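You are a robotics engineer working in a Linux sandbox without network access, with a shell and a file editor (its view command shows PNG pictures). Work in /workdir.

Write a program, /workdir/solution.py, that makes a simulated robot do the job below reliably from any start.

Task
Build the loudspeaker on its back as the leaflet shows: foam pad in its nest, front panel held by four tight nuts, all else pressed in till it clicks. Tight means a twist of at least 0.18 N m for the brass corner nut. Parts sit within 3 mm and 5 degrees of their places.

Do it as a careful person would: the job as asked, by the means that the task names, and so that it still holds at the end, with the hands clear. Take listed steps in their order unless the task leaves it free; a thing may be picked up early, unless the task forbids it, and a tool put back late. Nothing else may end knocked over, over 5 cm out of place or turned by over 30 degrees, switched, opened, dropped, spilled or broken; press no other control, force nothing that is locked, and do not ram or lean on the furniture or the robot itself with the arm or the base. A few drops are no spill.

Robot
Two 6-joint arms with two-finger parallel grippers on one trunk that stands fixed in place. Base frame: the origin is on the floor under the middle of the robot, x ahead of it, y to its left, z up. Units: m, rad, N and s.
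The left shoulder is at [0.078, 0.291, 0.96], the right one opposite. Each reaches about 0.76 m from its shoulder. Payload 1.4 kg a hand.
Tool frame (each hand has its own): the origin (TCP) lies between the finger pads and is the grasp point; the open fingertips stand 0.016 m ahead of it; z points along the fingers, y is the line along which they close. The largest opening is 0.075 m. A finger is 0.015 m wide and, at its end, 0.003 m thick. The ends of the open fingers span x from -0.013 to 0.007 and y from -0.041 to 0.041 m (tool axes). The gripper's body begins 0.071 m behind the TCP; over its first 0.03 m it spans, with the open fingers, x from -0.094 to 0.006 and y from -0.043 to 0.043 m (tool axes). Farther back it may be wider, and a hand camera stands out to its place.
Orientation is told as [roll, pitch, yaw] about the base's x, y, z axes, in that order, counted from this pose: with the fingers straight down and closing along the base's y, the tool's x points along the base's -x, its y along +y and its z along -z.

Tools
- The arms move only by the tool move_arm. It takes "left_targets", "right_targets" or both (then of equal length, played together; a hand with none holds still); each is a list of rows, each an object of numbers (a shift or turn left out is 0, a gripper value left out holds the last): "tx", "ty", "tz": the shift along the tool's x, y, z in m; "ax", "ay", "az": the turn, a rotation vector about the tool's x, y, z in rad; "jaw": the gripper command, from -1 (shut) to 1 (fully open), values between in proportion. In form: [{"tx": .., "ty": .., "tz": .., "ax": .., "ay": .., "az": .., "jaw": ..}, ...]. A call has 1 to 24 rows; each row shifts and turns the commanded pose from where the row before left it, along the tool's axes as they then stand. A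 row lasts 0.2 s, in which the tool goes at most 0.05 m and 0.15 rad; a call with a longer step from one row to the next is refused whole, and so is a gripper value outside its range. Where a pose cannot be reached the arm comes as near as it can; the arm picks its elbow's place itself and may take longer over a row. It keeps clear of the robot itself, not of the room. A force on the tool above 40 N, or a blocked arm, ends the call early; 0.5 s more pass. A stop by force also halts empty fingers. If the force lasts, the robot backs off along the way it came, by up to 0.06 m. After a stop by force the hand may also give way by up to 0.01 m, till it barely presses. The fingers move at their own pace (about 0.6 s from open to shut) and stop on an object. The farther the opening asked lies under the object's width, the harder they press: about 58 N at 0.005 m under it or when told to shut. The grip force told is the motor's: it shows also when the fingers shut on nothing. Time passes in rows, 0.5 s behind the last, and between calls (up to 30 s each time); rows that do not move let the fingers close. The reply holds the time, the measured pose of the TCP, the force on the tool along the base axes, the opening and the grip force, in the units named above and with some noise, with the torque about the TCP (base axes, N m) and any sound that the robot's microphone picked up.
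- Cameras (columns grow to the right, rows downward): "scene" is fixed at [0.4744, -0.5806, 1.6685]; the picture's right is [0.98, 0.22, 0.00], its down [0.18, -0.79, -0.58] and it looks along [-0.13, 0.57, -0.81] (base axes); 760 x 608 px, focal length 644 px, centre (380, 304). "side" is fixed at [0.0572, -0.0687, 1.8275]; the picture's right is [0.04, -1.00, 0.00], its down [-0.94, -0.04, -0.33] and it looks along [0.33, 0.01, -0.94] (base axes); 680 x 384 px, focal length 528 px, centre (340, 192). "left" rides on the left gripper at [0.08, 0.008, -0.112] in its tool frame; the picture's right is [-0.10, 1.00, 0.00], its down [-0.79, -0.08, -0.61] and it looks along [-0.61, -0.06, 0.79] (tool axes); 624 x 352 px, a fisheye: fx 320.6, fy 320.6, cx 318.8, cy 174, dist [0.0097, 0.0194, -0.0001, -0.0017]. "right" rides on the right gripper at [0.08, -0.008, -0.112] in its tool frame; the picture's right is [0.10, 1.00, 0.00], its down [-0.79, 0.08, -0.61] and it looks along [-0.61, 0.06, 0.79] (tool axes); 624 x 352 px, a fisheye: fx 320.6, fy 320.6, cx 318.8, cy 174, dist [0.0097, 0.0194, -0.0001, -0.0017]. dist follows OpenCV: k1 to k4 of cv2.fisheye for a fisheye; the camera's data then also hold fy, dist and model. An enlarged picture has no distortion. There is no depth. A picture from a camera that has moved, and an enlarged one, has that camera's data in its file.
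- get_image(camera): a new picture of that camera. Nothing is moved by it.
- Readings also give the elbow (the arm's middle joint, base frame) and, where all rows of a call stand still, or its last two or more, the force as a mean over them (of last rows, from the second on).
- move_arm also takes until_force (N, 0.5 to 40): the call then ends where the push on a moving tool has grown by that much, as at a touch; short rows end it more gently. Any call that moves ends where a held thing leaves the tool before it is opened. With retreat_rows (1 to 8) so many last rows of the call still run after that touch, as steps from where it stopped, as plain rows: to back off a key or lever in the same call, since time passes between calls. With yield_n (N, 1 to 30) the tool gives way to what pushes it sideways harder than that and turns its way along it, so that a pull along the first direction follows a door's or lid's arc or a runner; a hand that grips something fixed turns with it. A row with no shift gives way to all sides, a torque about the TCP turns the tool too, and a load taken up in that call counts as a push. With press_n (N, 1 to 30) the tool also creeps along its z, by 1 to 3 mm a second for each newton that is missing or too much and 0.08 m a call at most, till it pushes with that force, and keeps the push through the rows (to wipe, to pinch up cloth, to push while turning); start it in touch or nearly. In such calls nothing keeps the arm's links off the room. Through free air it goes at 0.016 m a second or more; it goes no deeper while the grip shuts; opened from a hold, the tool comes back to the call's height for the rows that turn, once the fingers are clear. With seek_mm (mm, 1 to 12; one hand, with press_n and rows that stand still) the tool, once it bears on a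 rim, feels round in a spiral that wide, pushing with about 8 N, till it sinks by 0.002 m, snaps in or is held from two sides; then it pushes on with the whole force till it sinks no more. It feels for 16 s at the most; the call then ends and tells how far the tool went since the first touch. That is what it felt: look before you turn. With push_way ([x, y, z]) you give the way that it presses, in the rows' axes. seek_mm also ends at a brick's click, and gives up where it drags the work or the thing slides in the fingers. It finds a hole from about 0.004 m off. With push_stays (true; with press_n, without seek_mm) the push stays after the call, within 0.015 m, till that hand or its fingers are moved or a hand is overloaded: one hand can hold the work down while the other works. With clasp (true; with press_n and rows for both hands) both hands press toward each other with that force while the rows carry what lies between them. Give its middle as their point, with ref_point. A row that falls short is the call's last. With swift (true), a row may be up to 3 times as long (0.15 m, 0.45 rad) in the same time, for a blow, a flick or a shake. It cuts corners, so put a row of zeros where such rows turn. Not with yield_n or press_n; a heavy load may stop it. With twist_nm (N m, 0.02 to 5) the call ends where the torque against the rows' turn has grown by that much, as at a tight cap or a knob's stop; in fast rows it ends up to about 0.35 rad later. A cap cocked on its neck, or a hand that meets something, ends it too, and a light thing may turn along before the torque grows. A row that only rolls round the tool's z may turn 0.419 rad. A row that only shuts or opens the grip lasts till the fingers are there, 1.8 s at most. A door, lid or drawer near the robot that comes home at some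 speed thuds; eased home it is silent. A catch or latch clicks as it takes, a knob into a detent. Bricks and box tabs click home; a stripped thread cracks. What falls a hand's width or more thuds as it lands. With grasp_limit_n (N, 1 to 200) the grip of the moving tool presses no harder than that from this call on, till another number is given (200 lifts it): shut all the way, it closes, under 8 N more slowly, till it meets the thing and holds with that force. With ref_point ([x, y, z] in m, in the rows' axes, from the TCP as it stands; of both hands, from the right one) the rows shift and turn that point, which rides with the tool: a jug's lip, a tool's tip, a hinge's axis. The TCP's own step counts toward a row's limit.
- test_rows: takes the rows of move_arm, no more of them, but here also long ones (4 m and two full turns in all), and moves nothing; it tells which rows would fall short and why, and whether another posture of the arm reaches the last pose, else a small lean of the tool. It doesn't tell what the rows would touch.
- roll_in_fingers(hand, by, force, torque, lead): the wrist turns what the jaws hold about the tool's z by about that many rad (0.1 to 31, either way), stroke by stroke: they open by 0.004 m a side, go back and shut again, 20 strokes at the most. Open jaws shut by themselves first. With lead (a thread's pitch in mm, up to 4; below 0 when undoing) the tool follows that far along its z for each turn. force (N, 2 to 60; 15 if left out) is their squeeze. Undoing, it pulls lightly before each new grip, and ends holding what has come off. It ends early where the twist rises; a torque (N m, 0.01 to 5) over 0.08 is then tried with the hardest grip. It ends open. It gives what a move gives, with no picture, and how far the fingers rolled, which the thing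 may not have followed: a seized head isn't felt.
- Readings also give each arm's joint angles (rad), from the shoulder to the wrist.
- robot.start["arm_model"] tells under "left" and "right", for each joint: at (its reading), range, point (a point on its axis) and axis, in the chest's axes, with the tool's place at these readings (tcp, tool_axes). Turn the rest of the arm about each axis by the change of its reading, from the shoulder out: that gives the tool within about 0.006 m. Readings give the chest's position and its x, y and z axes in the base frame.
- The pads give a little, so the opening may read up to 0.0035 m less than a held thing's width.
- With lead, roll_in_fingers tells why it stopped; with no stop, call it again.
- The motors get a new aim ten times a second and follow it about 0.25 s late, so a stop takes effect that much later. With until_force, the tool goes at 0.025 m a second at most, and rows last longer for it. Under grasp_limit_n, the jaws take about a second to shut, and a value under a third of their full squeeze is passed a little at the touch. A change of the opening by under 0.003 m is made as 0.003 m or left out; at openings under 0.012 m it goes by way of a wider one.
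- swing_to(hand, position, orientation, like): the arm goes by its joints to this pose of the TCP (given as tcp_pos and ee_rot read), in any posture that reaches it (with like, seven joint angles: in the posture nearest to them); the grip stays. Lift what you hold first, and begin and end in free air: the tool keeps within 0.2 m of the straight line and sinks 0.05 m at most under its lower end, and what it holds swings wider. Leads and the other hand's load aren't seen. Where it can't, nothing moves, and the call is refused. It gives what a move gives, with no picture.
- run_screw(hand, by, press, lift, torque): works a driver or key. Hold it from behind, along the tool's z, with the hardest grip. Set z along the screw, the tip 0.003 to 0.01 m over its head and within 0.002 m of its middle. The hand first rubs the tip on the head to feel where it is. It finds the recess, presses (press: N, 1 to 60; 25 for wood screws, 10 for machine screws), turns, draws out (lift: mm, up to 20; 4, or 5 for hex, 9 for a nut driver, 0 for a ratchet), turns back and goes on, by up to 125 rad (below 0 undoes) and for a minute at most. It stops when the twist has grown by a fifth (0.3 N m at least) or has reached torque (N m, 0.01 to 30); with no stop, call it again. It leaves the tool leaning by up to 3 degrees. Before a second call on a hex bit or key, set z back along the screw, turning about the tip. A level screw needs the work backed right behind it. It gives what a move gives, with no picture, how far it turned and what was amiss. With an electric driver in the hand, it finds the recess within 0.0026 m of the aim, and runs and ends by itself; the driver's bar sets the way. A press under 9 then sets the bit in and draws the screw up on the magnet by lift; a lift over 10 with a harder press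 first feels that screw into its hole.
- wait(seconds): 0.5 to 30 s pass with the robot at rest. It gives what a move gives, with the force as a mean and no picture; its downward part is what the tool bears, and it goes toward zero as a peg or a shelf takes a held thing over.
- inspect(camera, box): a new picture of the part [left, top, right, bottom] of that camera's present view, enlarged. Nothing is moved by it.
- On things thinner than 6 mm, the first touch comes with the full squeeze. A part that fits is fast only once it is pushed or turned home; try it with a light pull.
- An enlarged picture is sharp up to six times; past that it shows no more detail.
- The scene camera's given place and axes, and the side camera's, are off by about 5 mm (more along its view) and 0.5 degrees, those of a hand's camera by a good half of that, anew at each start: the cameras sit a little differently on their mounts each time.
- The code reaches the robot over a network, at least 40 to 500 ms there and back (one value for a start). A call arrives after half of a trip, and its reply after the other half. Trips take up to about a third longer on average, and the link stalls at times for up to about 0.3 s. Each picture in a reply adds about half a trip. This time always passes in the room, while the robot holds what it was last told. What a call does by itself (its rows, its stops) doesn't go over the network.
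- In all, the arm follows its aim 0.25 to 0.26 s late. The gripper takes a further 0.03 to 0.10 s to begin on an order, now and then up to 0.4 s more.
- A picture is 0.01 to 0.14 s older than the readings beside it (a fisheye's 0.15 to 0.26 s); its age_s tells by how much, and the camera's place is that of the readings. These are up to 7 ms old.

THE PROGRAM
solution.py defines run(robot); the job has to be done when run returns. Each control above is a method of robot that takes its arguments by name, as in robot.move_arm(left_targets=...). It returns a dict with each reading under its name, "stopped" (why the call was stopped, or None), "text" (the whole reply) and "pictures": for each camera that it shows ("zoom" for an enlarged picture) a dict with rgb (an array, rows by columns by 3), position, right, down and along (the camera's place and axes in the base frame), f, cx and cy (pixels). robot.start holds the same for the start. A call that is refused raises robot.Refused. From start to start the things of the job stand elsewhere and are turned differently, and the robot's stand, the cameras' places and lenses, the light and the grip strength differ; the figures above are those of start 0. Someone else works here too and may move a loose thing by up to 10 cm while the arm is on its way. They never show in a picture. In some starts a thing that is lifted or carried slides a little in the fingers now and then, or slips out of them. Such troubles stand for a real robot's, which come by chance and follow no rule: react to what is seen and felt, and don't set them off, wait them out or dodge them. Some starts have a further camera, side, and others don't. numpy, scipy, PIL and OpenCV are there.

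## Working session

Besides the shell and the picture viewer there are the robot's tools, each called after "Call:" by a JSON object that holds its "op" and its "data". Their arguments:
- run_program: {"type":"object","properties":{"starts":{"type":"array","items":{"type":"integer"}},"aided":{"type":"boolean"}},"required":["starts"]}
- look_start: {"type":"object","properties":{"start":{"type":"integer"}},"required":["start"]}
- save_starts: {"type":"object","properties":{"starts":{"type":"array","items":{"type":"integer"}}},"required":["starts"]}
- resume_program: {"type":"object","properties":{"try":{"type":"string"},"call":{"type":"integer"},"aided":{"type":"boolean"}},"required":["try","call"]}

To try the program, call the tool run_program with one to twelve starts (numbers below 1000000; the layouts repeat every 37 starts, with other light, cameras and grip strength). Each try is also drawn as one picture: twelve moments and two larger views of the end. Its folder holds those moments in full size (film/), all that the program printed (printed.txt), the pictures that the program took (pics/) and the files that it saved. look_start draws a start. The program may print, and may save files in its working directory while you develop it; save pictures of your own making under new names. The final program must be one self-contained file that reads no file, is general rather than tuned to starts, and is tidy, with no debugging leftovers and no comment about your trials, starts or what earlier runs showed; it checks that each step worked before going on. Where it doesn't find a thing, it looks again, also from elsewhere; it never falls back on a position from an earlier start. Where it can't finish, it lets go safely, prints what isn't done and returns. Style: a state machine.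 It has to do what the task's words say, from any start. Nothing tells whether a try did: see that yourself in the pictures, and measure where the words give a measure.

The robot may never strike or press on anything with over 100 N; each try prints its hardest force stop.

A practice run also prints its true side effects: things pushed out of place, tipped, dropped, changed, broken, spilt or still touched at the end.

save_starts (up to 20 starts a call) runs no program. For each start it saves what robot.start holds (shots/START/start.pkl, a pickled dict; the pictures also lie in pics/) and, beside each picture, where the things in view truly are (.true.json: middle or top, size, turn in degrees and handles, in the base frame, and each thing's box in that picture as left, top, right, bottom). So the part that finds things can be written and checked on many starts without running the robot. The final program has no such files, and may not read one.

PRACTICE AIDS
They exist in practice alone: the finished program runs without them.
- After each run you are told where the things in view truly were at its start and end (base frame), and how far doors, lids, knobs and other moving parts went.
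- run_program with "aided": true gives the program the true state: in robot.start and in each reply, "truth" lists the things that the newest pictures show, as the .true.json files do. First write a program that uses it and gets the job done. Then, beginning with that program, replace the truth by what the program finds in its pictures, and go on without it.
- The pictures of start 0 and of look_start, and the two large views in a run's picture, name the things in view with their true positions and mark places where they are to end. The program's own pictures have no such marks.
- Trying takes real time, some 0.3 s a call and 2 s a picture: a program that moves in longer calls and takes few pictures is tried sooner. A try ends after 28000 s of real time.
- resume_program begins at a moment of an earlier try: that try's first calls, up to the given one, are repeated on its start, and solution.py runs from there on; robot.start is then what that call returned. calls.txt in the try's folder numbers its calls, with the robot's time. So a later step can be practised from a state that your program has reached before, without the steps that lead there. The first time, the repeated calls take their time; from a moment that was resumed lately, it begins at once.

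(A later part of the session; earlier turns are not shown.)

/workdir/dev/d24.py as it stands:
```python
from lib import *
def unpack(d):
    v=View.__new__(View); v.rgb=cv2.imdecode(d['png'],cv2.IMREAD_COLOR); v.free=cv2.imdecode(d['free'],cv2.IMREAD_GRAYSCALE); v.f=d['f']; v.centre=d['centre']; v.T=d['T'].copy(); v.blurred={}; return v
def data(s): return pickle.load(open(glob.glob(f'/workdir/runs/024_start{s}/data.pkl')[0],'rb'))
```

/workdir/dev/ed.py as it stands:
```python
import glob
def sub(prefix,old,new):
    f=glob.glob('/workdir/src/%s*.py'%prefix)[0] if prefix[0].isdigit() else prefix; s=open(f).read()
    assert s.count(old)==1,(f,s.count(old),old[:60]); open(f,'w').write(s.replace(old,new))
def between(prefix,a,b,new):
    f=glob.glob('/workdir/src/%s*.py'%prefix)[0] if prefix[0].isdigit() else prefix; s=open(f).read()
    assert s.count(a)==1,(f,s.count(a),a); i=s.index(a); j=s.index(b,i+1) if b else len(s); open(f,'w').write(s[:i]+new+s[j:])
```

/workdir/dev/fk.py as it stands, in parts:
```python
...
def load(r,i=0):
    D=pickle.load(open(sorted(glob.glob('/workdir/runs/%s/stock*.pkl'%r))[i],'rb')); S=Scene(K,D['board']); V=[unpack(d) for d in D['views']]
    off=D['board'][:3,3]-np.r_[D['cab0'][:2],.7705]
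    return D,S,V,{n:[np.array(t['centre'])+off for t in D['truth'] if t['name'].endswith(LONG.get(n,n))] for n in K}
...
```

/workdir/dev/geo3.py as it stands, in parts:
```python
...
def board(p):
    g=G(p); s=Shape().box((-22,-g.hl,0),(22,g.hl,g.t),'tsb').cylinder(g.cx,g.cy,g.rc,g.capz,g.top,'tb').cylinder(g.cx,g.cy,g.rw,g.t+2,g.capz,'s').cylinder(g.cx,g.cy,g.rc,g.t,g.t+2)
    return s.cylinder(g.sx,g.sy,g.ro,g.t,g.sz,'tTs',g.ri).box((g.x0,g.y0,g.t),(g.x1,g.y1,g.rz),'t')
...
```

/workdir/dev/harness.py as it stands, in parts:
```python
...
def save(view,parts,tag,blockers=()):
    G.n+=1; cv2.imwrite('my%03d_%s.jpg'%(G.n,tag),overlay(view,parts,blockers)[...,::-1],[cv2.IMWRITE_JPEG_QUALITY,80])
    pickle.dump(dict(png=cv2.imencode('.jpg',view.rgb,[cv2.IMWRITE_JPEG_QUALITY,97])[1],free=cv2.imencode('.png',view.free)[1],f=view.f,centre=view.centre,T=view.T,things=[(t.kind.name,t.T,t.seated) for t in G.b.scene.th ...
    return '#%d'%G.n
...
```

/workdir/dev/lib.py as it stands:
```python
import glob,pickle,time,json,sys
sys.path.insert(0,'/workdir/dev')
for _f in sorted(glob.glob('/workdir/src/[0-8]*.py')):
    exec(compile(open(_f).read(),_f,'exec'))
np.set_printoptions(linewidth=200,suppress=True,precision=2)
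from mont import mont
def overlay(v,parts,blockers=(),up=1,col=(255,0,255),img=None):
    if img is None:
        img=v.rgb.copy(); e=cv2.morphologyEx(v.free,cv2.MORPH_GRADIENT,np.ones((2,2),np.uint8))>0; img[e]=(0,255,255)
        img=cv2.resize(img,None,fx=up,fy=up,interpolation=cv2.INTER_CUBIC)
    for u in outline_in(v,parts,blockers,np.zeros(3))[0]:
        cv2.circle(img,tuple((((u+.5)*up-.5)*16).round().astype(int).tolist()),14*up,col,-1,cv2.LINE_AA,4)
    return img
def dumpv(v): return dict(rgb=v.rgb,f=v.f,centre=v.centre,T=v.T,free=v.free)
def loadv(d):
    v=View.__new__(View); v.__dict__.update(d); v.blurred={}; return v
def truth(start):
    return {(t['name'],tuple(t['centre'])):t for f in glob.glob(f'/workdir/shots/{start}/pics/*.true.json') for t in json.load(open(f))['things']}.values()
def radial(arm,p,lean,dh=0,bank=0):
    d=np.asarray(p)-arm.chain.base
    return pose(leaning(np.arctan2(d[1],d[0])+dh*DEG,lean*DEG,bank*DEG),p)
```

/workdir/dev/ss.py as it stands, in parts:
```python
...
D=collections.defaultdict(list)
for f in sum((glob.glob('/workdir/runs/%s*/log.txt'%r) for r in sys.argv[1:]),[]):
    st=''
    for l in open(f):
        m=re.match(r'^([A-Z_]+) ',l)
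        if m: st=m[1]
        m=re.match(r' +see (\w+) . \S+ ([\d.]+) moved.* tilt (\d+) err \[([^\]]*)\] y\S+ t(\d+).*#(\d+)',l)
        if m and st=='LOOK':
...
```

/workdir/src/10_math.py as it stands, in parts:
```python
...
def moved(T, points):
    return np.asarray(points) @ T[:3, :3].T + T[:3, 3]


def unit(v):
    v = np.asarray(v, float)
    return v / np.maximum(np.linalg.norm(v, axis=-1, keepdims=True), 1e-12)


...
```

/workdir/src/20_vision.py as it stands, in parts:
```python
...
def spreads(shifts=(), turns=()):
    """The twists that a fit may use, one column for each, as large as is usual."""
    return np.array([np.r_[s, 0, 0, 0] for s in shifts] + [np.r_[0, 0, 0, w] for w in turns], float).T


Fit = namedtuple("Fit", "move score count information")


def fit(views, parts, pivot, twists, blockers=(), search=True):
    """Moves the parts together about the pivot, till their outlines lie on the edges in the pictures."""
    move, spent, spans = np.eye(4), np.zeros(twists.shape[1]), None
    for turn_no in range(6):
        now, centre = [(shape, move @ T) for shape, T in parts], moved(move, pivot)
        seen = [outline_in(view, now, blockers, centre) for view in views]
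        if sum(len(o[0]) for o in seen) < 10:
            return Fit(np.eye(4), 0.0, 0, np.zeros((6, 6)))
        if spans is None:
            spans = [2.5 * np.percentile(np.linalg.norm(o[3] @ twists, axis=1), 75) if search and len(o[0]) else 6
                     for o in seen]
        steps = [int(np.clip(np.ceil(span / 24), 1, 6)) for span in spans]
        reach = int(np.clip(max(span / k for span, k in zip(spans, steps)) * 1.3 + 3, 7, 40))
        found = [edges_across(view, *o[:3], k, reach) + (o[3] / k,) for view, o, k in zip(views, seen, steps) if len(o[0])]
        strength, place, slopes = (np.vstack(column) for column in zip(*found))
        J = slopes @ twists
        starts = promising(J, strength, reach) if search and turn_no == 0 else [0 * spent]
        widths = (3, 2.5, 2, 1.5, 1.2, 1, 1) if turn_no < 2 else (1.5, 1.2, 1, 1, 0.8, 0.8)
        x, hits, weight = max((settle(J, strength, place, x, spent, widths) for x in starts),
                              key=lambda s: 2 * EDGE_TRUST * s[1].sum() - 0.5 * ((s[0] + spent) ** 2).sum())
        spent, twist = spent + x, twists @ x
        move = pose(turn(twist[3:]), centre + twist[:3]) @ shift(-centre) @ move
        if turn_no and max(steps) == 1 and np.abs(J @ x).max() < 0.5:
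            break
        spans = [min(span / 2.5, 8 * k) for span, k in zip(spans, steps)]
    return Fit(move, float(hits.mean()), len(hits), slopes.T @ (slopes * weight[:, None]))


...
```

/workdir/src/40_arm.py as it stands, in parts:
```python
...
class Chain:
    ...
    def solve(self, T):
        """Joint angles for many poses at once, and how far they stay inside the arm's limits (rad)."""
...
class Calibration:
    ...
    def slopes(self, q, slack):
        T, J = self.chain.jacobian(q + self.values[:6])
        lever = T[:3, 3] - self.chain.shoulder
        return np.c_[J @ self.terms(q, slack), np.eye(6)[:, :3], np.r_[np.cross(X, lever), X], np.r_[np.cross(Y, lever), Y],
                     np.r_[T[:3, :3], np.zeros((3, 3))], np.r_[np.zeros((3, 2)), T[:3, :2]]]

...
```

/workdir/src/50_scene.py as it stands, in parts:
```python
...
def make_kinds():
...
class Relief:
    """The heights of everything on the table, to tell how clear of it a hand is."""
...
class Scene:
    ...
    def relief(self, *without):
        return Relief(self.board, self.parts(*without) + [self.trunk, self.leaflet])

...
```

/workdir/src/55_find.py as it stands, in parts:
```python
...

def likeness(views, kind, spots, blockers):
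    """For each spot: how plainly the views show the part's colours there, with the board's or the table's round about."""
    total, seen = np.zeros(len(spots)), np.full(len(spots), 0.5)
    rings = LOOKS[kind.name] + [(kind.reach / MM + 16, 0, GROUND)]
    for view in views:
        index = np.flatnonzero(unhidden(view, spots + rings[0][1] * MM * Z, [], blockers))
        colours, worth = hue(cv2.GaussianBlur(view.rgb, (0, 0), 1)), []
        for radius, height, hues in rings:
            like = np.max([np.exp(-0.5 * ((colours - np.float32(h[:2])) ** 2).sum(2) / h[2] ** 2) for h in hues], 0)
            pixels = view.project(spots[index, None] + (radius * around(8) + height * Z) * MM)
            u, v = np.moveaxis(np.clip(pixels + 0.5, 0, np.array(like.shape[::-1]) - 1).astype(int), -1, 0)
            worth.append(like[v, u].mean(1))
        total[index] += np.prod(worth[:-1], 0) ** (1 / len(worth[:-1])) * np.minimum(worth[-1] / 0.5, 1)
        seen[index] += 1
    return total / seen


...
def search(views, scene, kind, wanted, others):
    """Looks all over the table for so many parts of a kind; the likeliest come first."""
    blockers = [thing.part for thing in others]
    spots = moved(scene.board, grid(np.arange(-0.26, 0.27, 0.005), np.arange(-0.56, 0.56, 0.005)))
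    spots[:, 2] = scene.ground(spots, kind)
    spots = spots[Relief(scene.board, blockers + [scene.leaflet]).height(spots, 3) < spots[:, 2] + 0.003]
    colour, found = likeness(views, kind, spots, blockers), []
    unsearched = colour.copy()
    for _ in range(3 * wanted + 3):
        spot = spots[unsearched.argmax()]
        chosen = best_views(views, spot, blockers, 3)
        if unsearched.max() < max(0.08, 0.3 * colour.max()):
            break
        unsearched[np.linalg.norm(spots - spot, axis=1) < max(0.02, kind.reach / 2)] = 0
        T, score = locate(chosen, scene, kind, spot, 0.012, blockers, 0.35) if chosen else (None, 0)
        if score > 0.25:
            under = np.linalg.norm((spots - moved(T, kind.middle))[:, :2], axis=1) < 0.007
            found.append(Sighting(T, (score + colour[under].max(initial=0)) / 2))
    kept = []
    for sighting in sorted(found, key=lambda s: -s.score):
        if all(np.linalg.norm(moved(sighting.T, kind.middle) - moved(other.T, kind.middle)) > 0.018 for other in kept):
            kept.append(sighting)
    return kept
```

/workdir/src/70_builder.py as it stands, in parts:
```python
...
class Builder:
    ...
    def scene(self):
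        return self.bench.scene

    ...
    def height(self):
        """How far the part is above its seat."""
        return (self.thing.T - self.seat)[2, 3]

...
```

View /workdir/view/m.png

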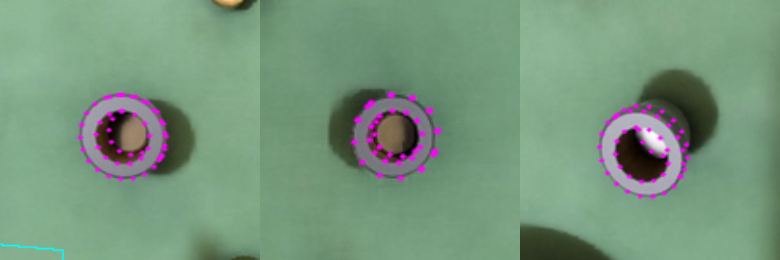

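```bash
cd /workdir/dev && cat > e5.py <<'EOF'
from ed import *
sub('20','''Fit = namedtuple("Fit", "move score count information")
''','''def weakest(slopes, hits):
    """The share of hits among the outline's points that face the way in which the fewest have met an edge."""
    across, floor = unit(slopes[:, :3]), 0.02 * len(hits) * np.eye(3)
    return np.linalg.eigvals(np.linalg.solve(across.T @ across + floor, across.T * hits @ across + floor * hits.mean())).real.min()


Fit = namedtuple("Fit", "move score weakest count information")
''')
sub('20',"Fit(np.eye(4), 0.0, 0, np","Fit(np.eye(4), 0.0, 0.0, 0, np")
sub('20',"float(hits.mean()), len(hits)","float(hits.mean()), weakest(slopes, hits), len(hits)")
sub('55',"def likeness(views, kind, spots, blockers):\n    \"\"\"For each spot: how plainly the views show the part's colours there, with the board's or the table's round about.\"\"\"",
'''def likeness(views, kind, spots, blockers, on_panel):
    """For each spot: how plainly the views show the part's colours there, and the board, table or pale panel round about."""''')
sub('55',"colours, worth = hue(cv2.GaussianBlur(view.rgb, (0, 0), 1)), []","image = cv2.GaussianBlur(view.rgb, (0, 0), 1)\n        colours, worth, light = hue(image), [], []")
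sub('55','''            worth.append(like[v, u].mean(1))
        total[index] += np.prod(worth[:-1], 0) ** (1 / len(worth[:-1])) * np.minimum(worth[-1] / 0.5, 1)
''','''            worth.append(like[v, u].mean(1))
            light.append(np.log(np.median(image[v, u].mean(2), 1) + 6))
        stands_out = np.where(on_panel[index], (light[-1] - light[0]) / 0.3, worth[-1] / 0.5)
        total[index] += np.prod(worth[:-1], 0) ** (1 / len(worth[:-1])) * np.clip(stands_out, 0, 1)
''')
sub('55','''    spots = spots[Relief(scene.board, blockers + [scene.leaflet]).height(spots, 3) < spots[:, 2] + 0.003]
    colour, found = likeness(views, kind, spots, blockers), []
    unsearched = colour.copy()
    for _ in range(3 * wanted + 3):''','''    relief = Relief(scene.board, blockers + [scene.leaflet])
    on_panel = (spots[:, 2] > scene.board[2, 3] + 0.02) & (kind is not scene.panel.kind)
    free = (relief.height(spots, 3) < spots[:, 2] + 0.003) & ~(on_panel & (relief.height(spots) < spots[:, 2] - 0.003))
    spots, found = spots[free], []
    colour = likeness(views, kind, spots, blockers, on_panel[free])
    unsearched = colour.copy()
    for _ in range(3 * wanted + 6):''')
sub('55',"max(0.08, 0.3 * colour.max())","max(0.06, 0.2 * colour.max())")
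EOF
python3 e5.py; cat > sw.py <<'EOF'
from d24 import *
import re,collections
K=make_kinds(); D=collections.defaultdict(list)
for f in sum((glob.glob('/workdir/runs/%s*/log.txt'%r) for r in sys.argv[1:]),[]):
    st=''
    for l in open(f):
        m=re.match(r'^([A-Z_]+) ',l)
        if m: st=m[1]
        m=re.match(r' +see (\w+) . \S+ ([\d.]+) moved.* tilt (\d+) err \[([^\]]*)\] y\S+ t(\d+).*#(\d+)',l)
        if m and st in('LOOK','PICK') and float(m[2])>.3:
            e=np.linalg.norm([float(x) for x in m[4].split()]); d=pickle.load(open(f[:-7]+'v%03d.pkl'%int(m[6]),'rb')); v=unpack(d); k=K[m[1]]
            if d.get('index',-1)<0: continue
            T=d['things'][d['index']][1]; bl=[(K[n].shape,P) for i,(n,P,_) in enumerate(d['things']) if i!=d['index']]; mid=moved(T,k.middle)
            r=fit([v.cut(mid,k.size+.008)],[(k.shape,T)],mid,spreads(np.eye(3)*.001,np.eye(3)*.01),bl)
            D[m[1],e<12].append((r.weakest,r.score,f.split('/')[-2][:3]+'/'+f.split('/')[-2][9:]+'#'+m[6]))
for k in sorted(D):
    v=sorted(D[k]); print(k[0],int(k[1]),len(v),'median ratio %.2f'%np.median([a/max(b,.01) for a,b,_ in v]),*(['%.2f/%.2f:%s'%x for x in (v[:4] if k[1] else v[::-1][:4])]))
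EOF
export OMP_NUM_THREADS=1 OPENBLAS_NUM_THREADS=1; python3 sw.py 028 030 037 039
```

```text
capacitor 1 22 median ratio 0.91 0.00/0.00:028/1#16 0.41/0.63:028/0#11 0.43/0.57:028/2#8 0.46/0.63:028/0#15
crossover 1 9 median ratio 0.96 0.52/0.60:028/2#1 0.63/0.69:028/2#3 0.65/0.67:028/1#1 0.69/0.74:028/0#1
foam 1 6 median ratio 0.86 0.51/0.66:028/0#21 0.54/0.67:028/1#22 0.61/0.71:028/1#21 0.62/0.71:028/0#20
nut 0 3 median ratio 0.29 0.26/0.57:037/2#85 0.09/0.33:037/2#91 0.07/0.60:037/13#30
nut 1 200 median ratio 0.90 0.20/0.32:028/4#77 0.22/0.30:037/2#11 0.22/0.29:028/4#69 0.22/0.35:039/11#60
panel 1 69 median ratio 0.98 0.75/0.81:030/4#3 0.78/0.87:028/4#2 0.81/0.87:037/11#3 0.81/0.85:039/11#5
ring 1 50 median ratio 0.88 0.60/0.71:028/8#46 0.63/0.79:028/8#126 0.64/0.75:028/9#103 0.66/0.76:028/8#163
tube 0 7 median ratio 0.08 0.05/0.37:028/7#22 0.04/0.47:028/7#23 0.04/0.46:028/7#25 0.04/0.46:028/7#21
tube 1 33 median ratio 0.90 0.38/0.43:028/6#11 0.48/0.55:028/6#9 0.49/0.55:028/6#10 0.50/0.61:028/9#11
tweeter 1 18 median ratio 0.84 0.27/0.34:028/9#39 0.31/0.43:028/6#34 0.32/0.37:028/8#31 0.34/0.51:028/6#33
woofer 1 22 median ratio 0.76 0.24/0.33:028/6#48 0.25/0.33:028/6#49 0.25/0.33:028/6#50 0.25/0.34:028/6#58
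```

```bash
cd /workdir; ls; wc -l src/*; ls dev; ls -d runs/* 2>/dev/null | tail -5; nproc; free -g
```

```text
build.py
dev
pics
runs
shots
solution.py
src
start0
tools_sum.py
view
   133 src/10_math.py
   307 src/20_vision.py
   143 src/30_models.py
   442 src/40_arm.py
   224 src/50_scene.py
   207 src/55_find.py
   256 src/60_plan.py
   217 src/65_bench.py
   489 src/70_builder.py
     4 src/90_main.py
  2422 total
__pycache__
ba.py
ba2.py
base.py
c1.py
c2.py
c3.py
c4.py
cal1.py
cal2.py
collect.py
d24.py
e1.py
e2.py
e3.py
e4.py
e5.py
e60.py
ed.py
exp.py
f1.py
fb.py
fk.py
fs.py
fs.sh
geo1.py
geo2.py
geo3.py
geo4.py
geo5.py
geo6.py
harness.py
jobs.txt
lg
lib.py
m1.py
mont.py
mv.py
names.py
nut1.py
poses.pkl
r1.py
r2.py
reach.py
sc
ss.py
st.py
stiff.py
sw.py
t1.py
t2.py
t3.py
t4.py
t5.py
t50.py
t51.py
t52.py
t6.py
t7.py
t8.py
tu.py
vis.py
vis0.py
runs/038_start13
runs/038_start7
runs/039_start10
runs/039_start11
runs/039_start13
2
               total        used        free      shared  buff/cache   available
Mem:               3           0           3           0           0           3
Swap:              0           0           0
```

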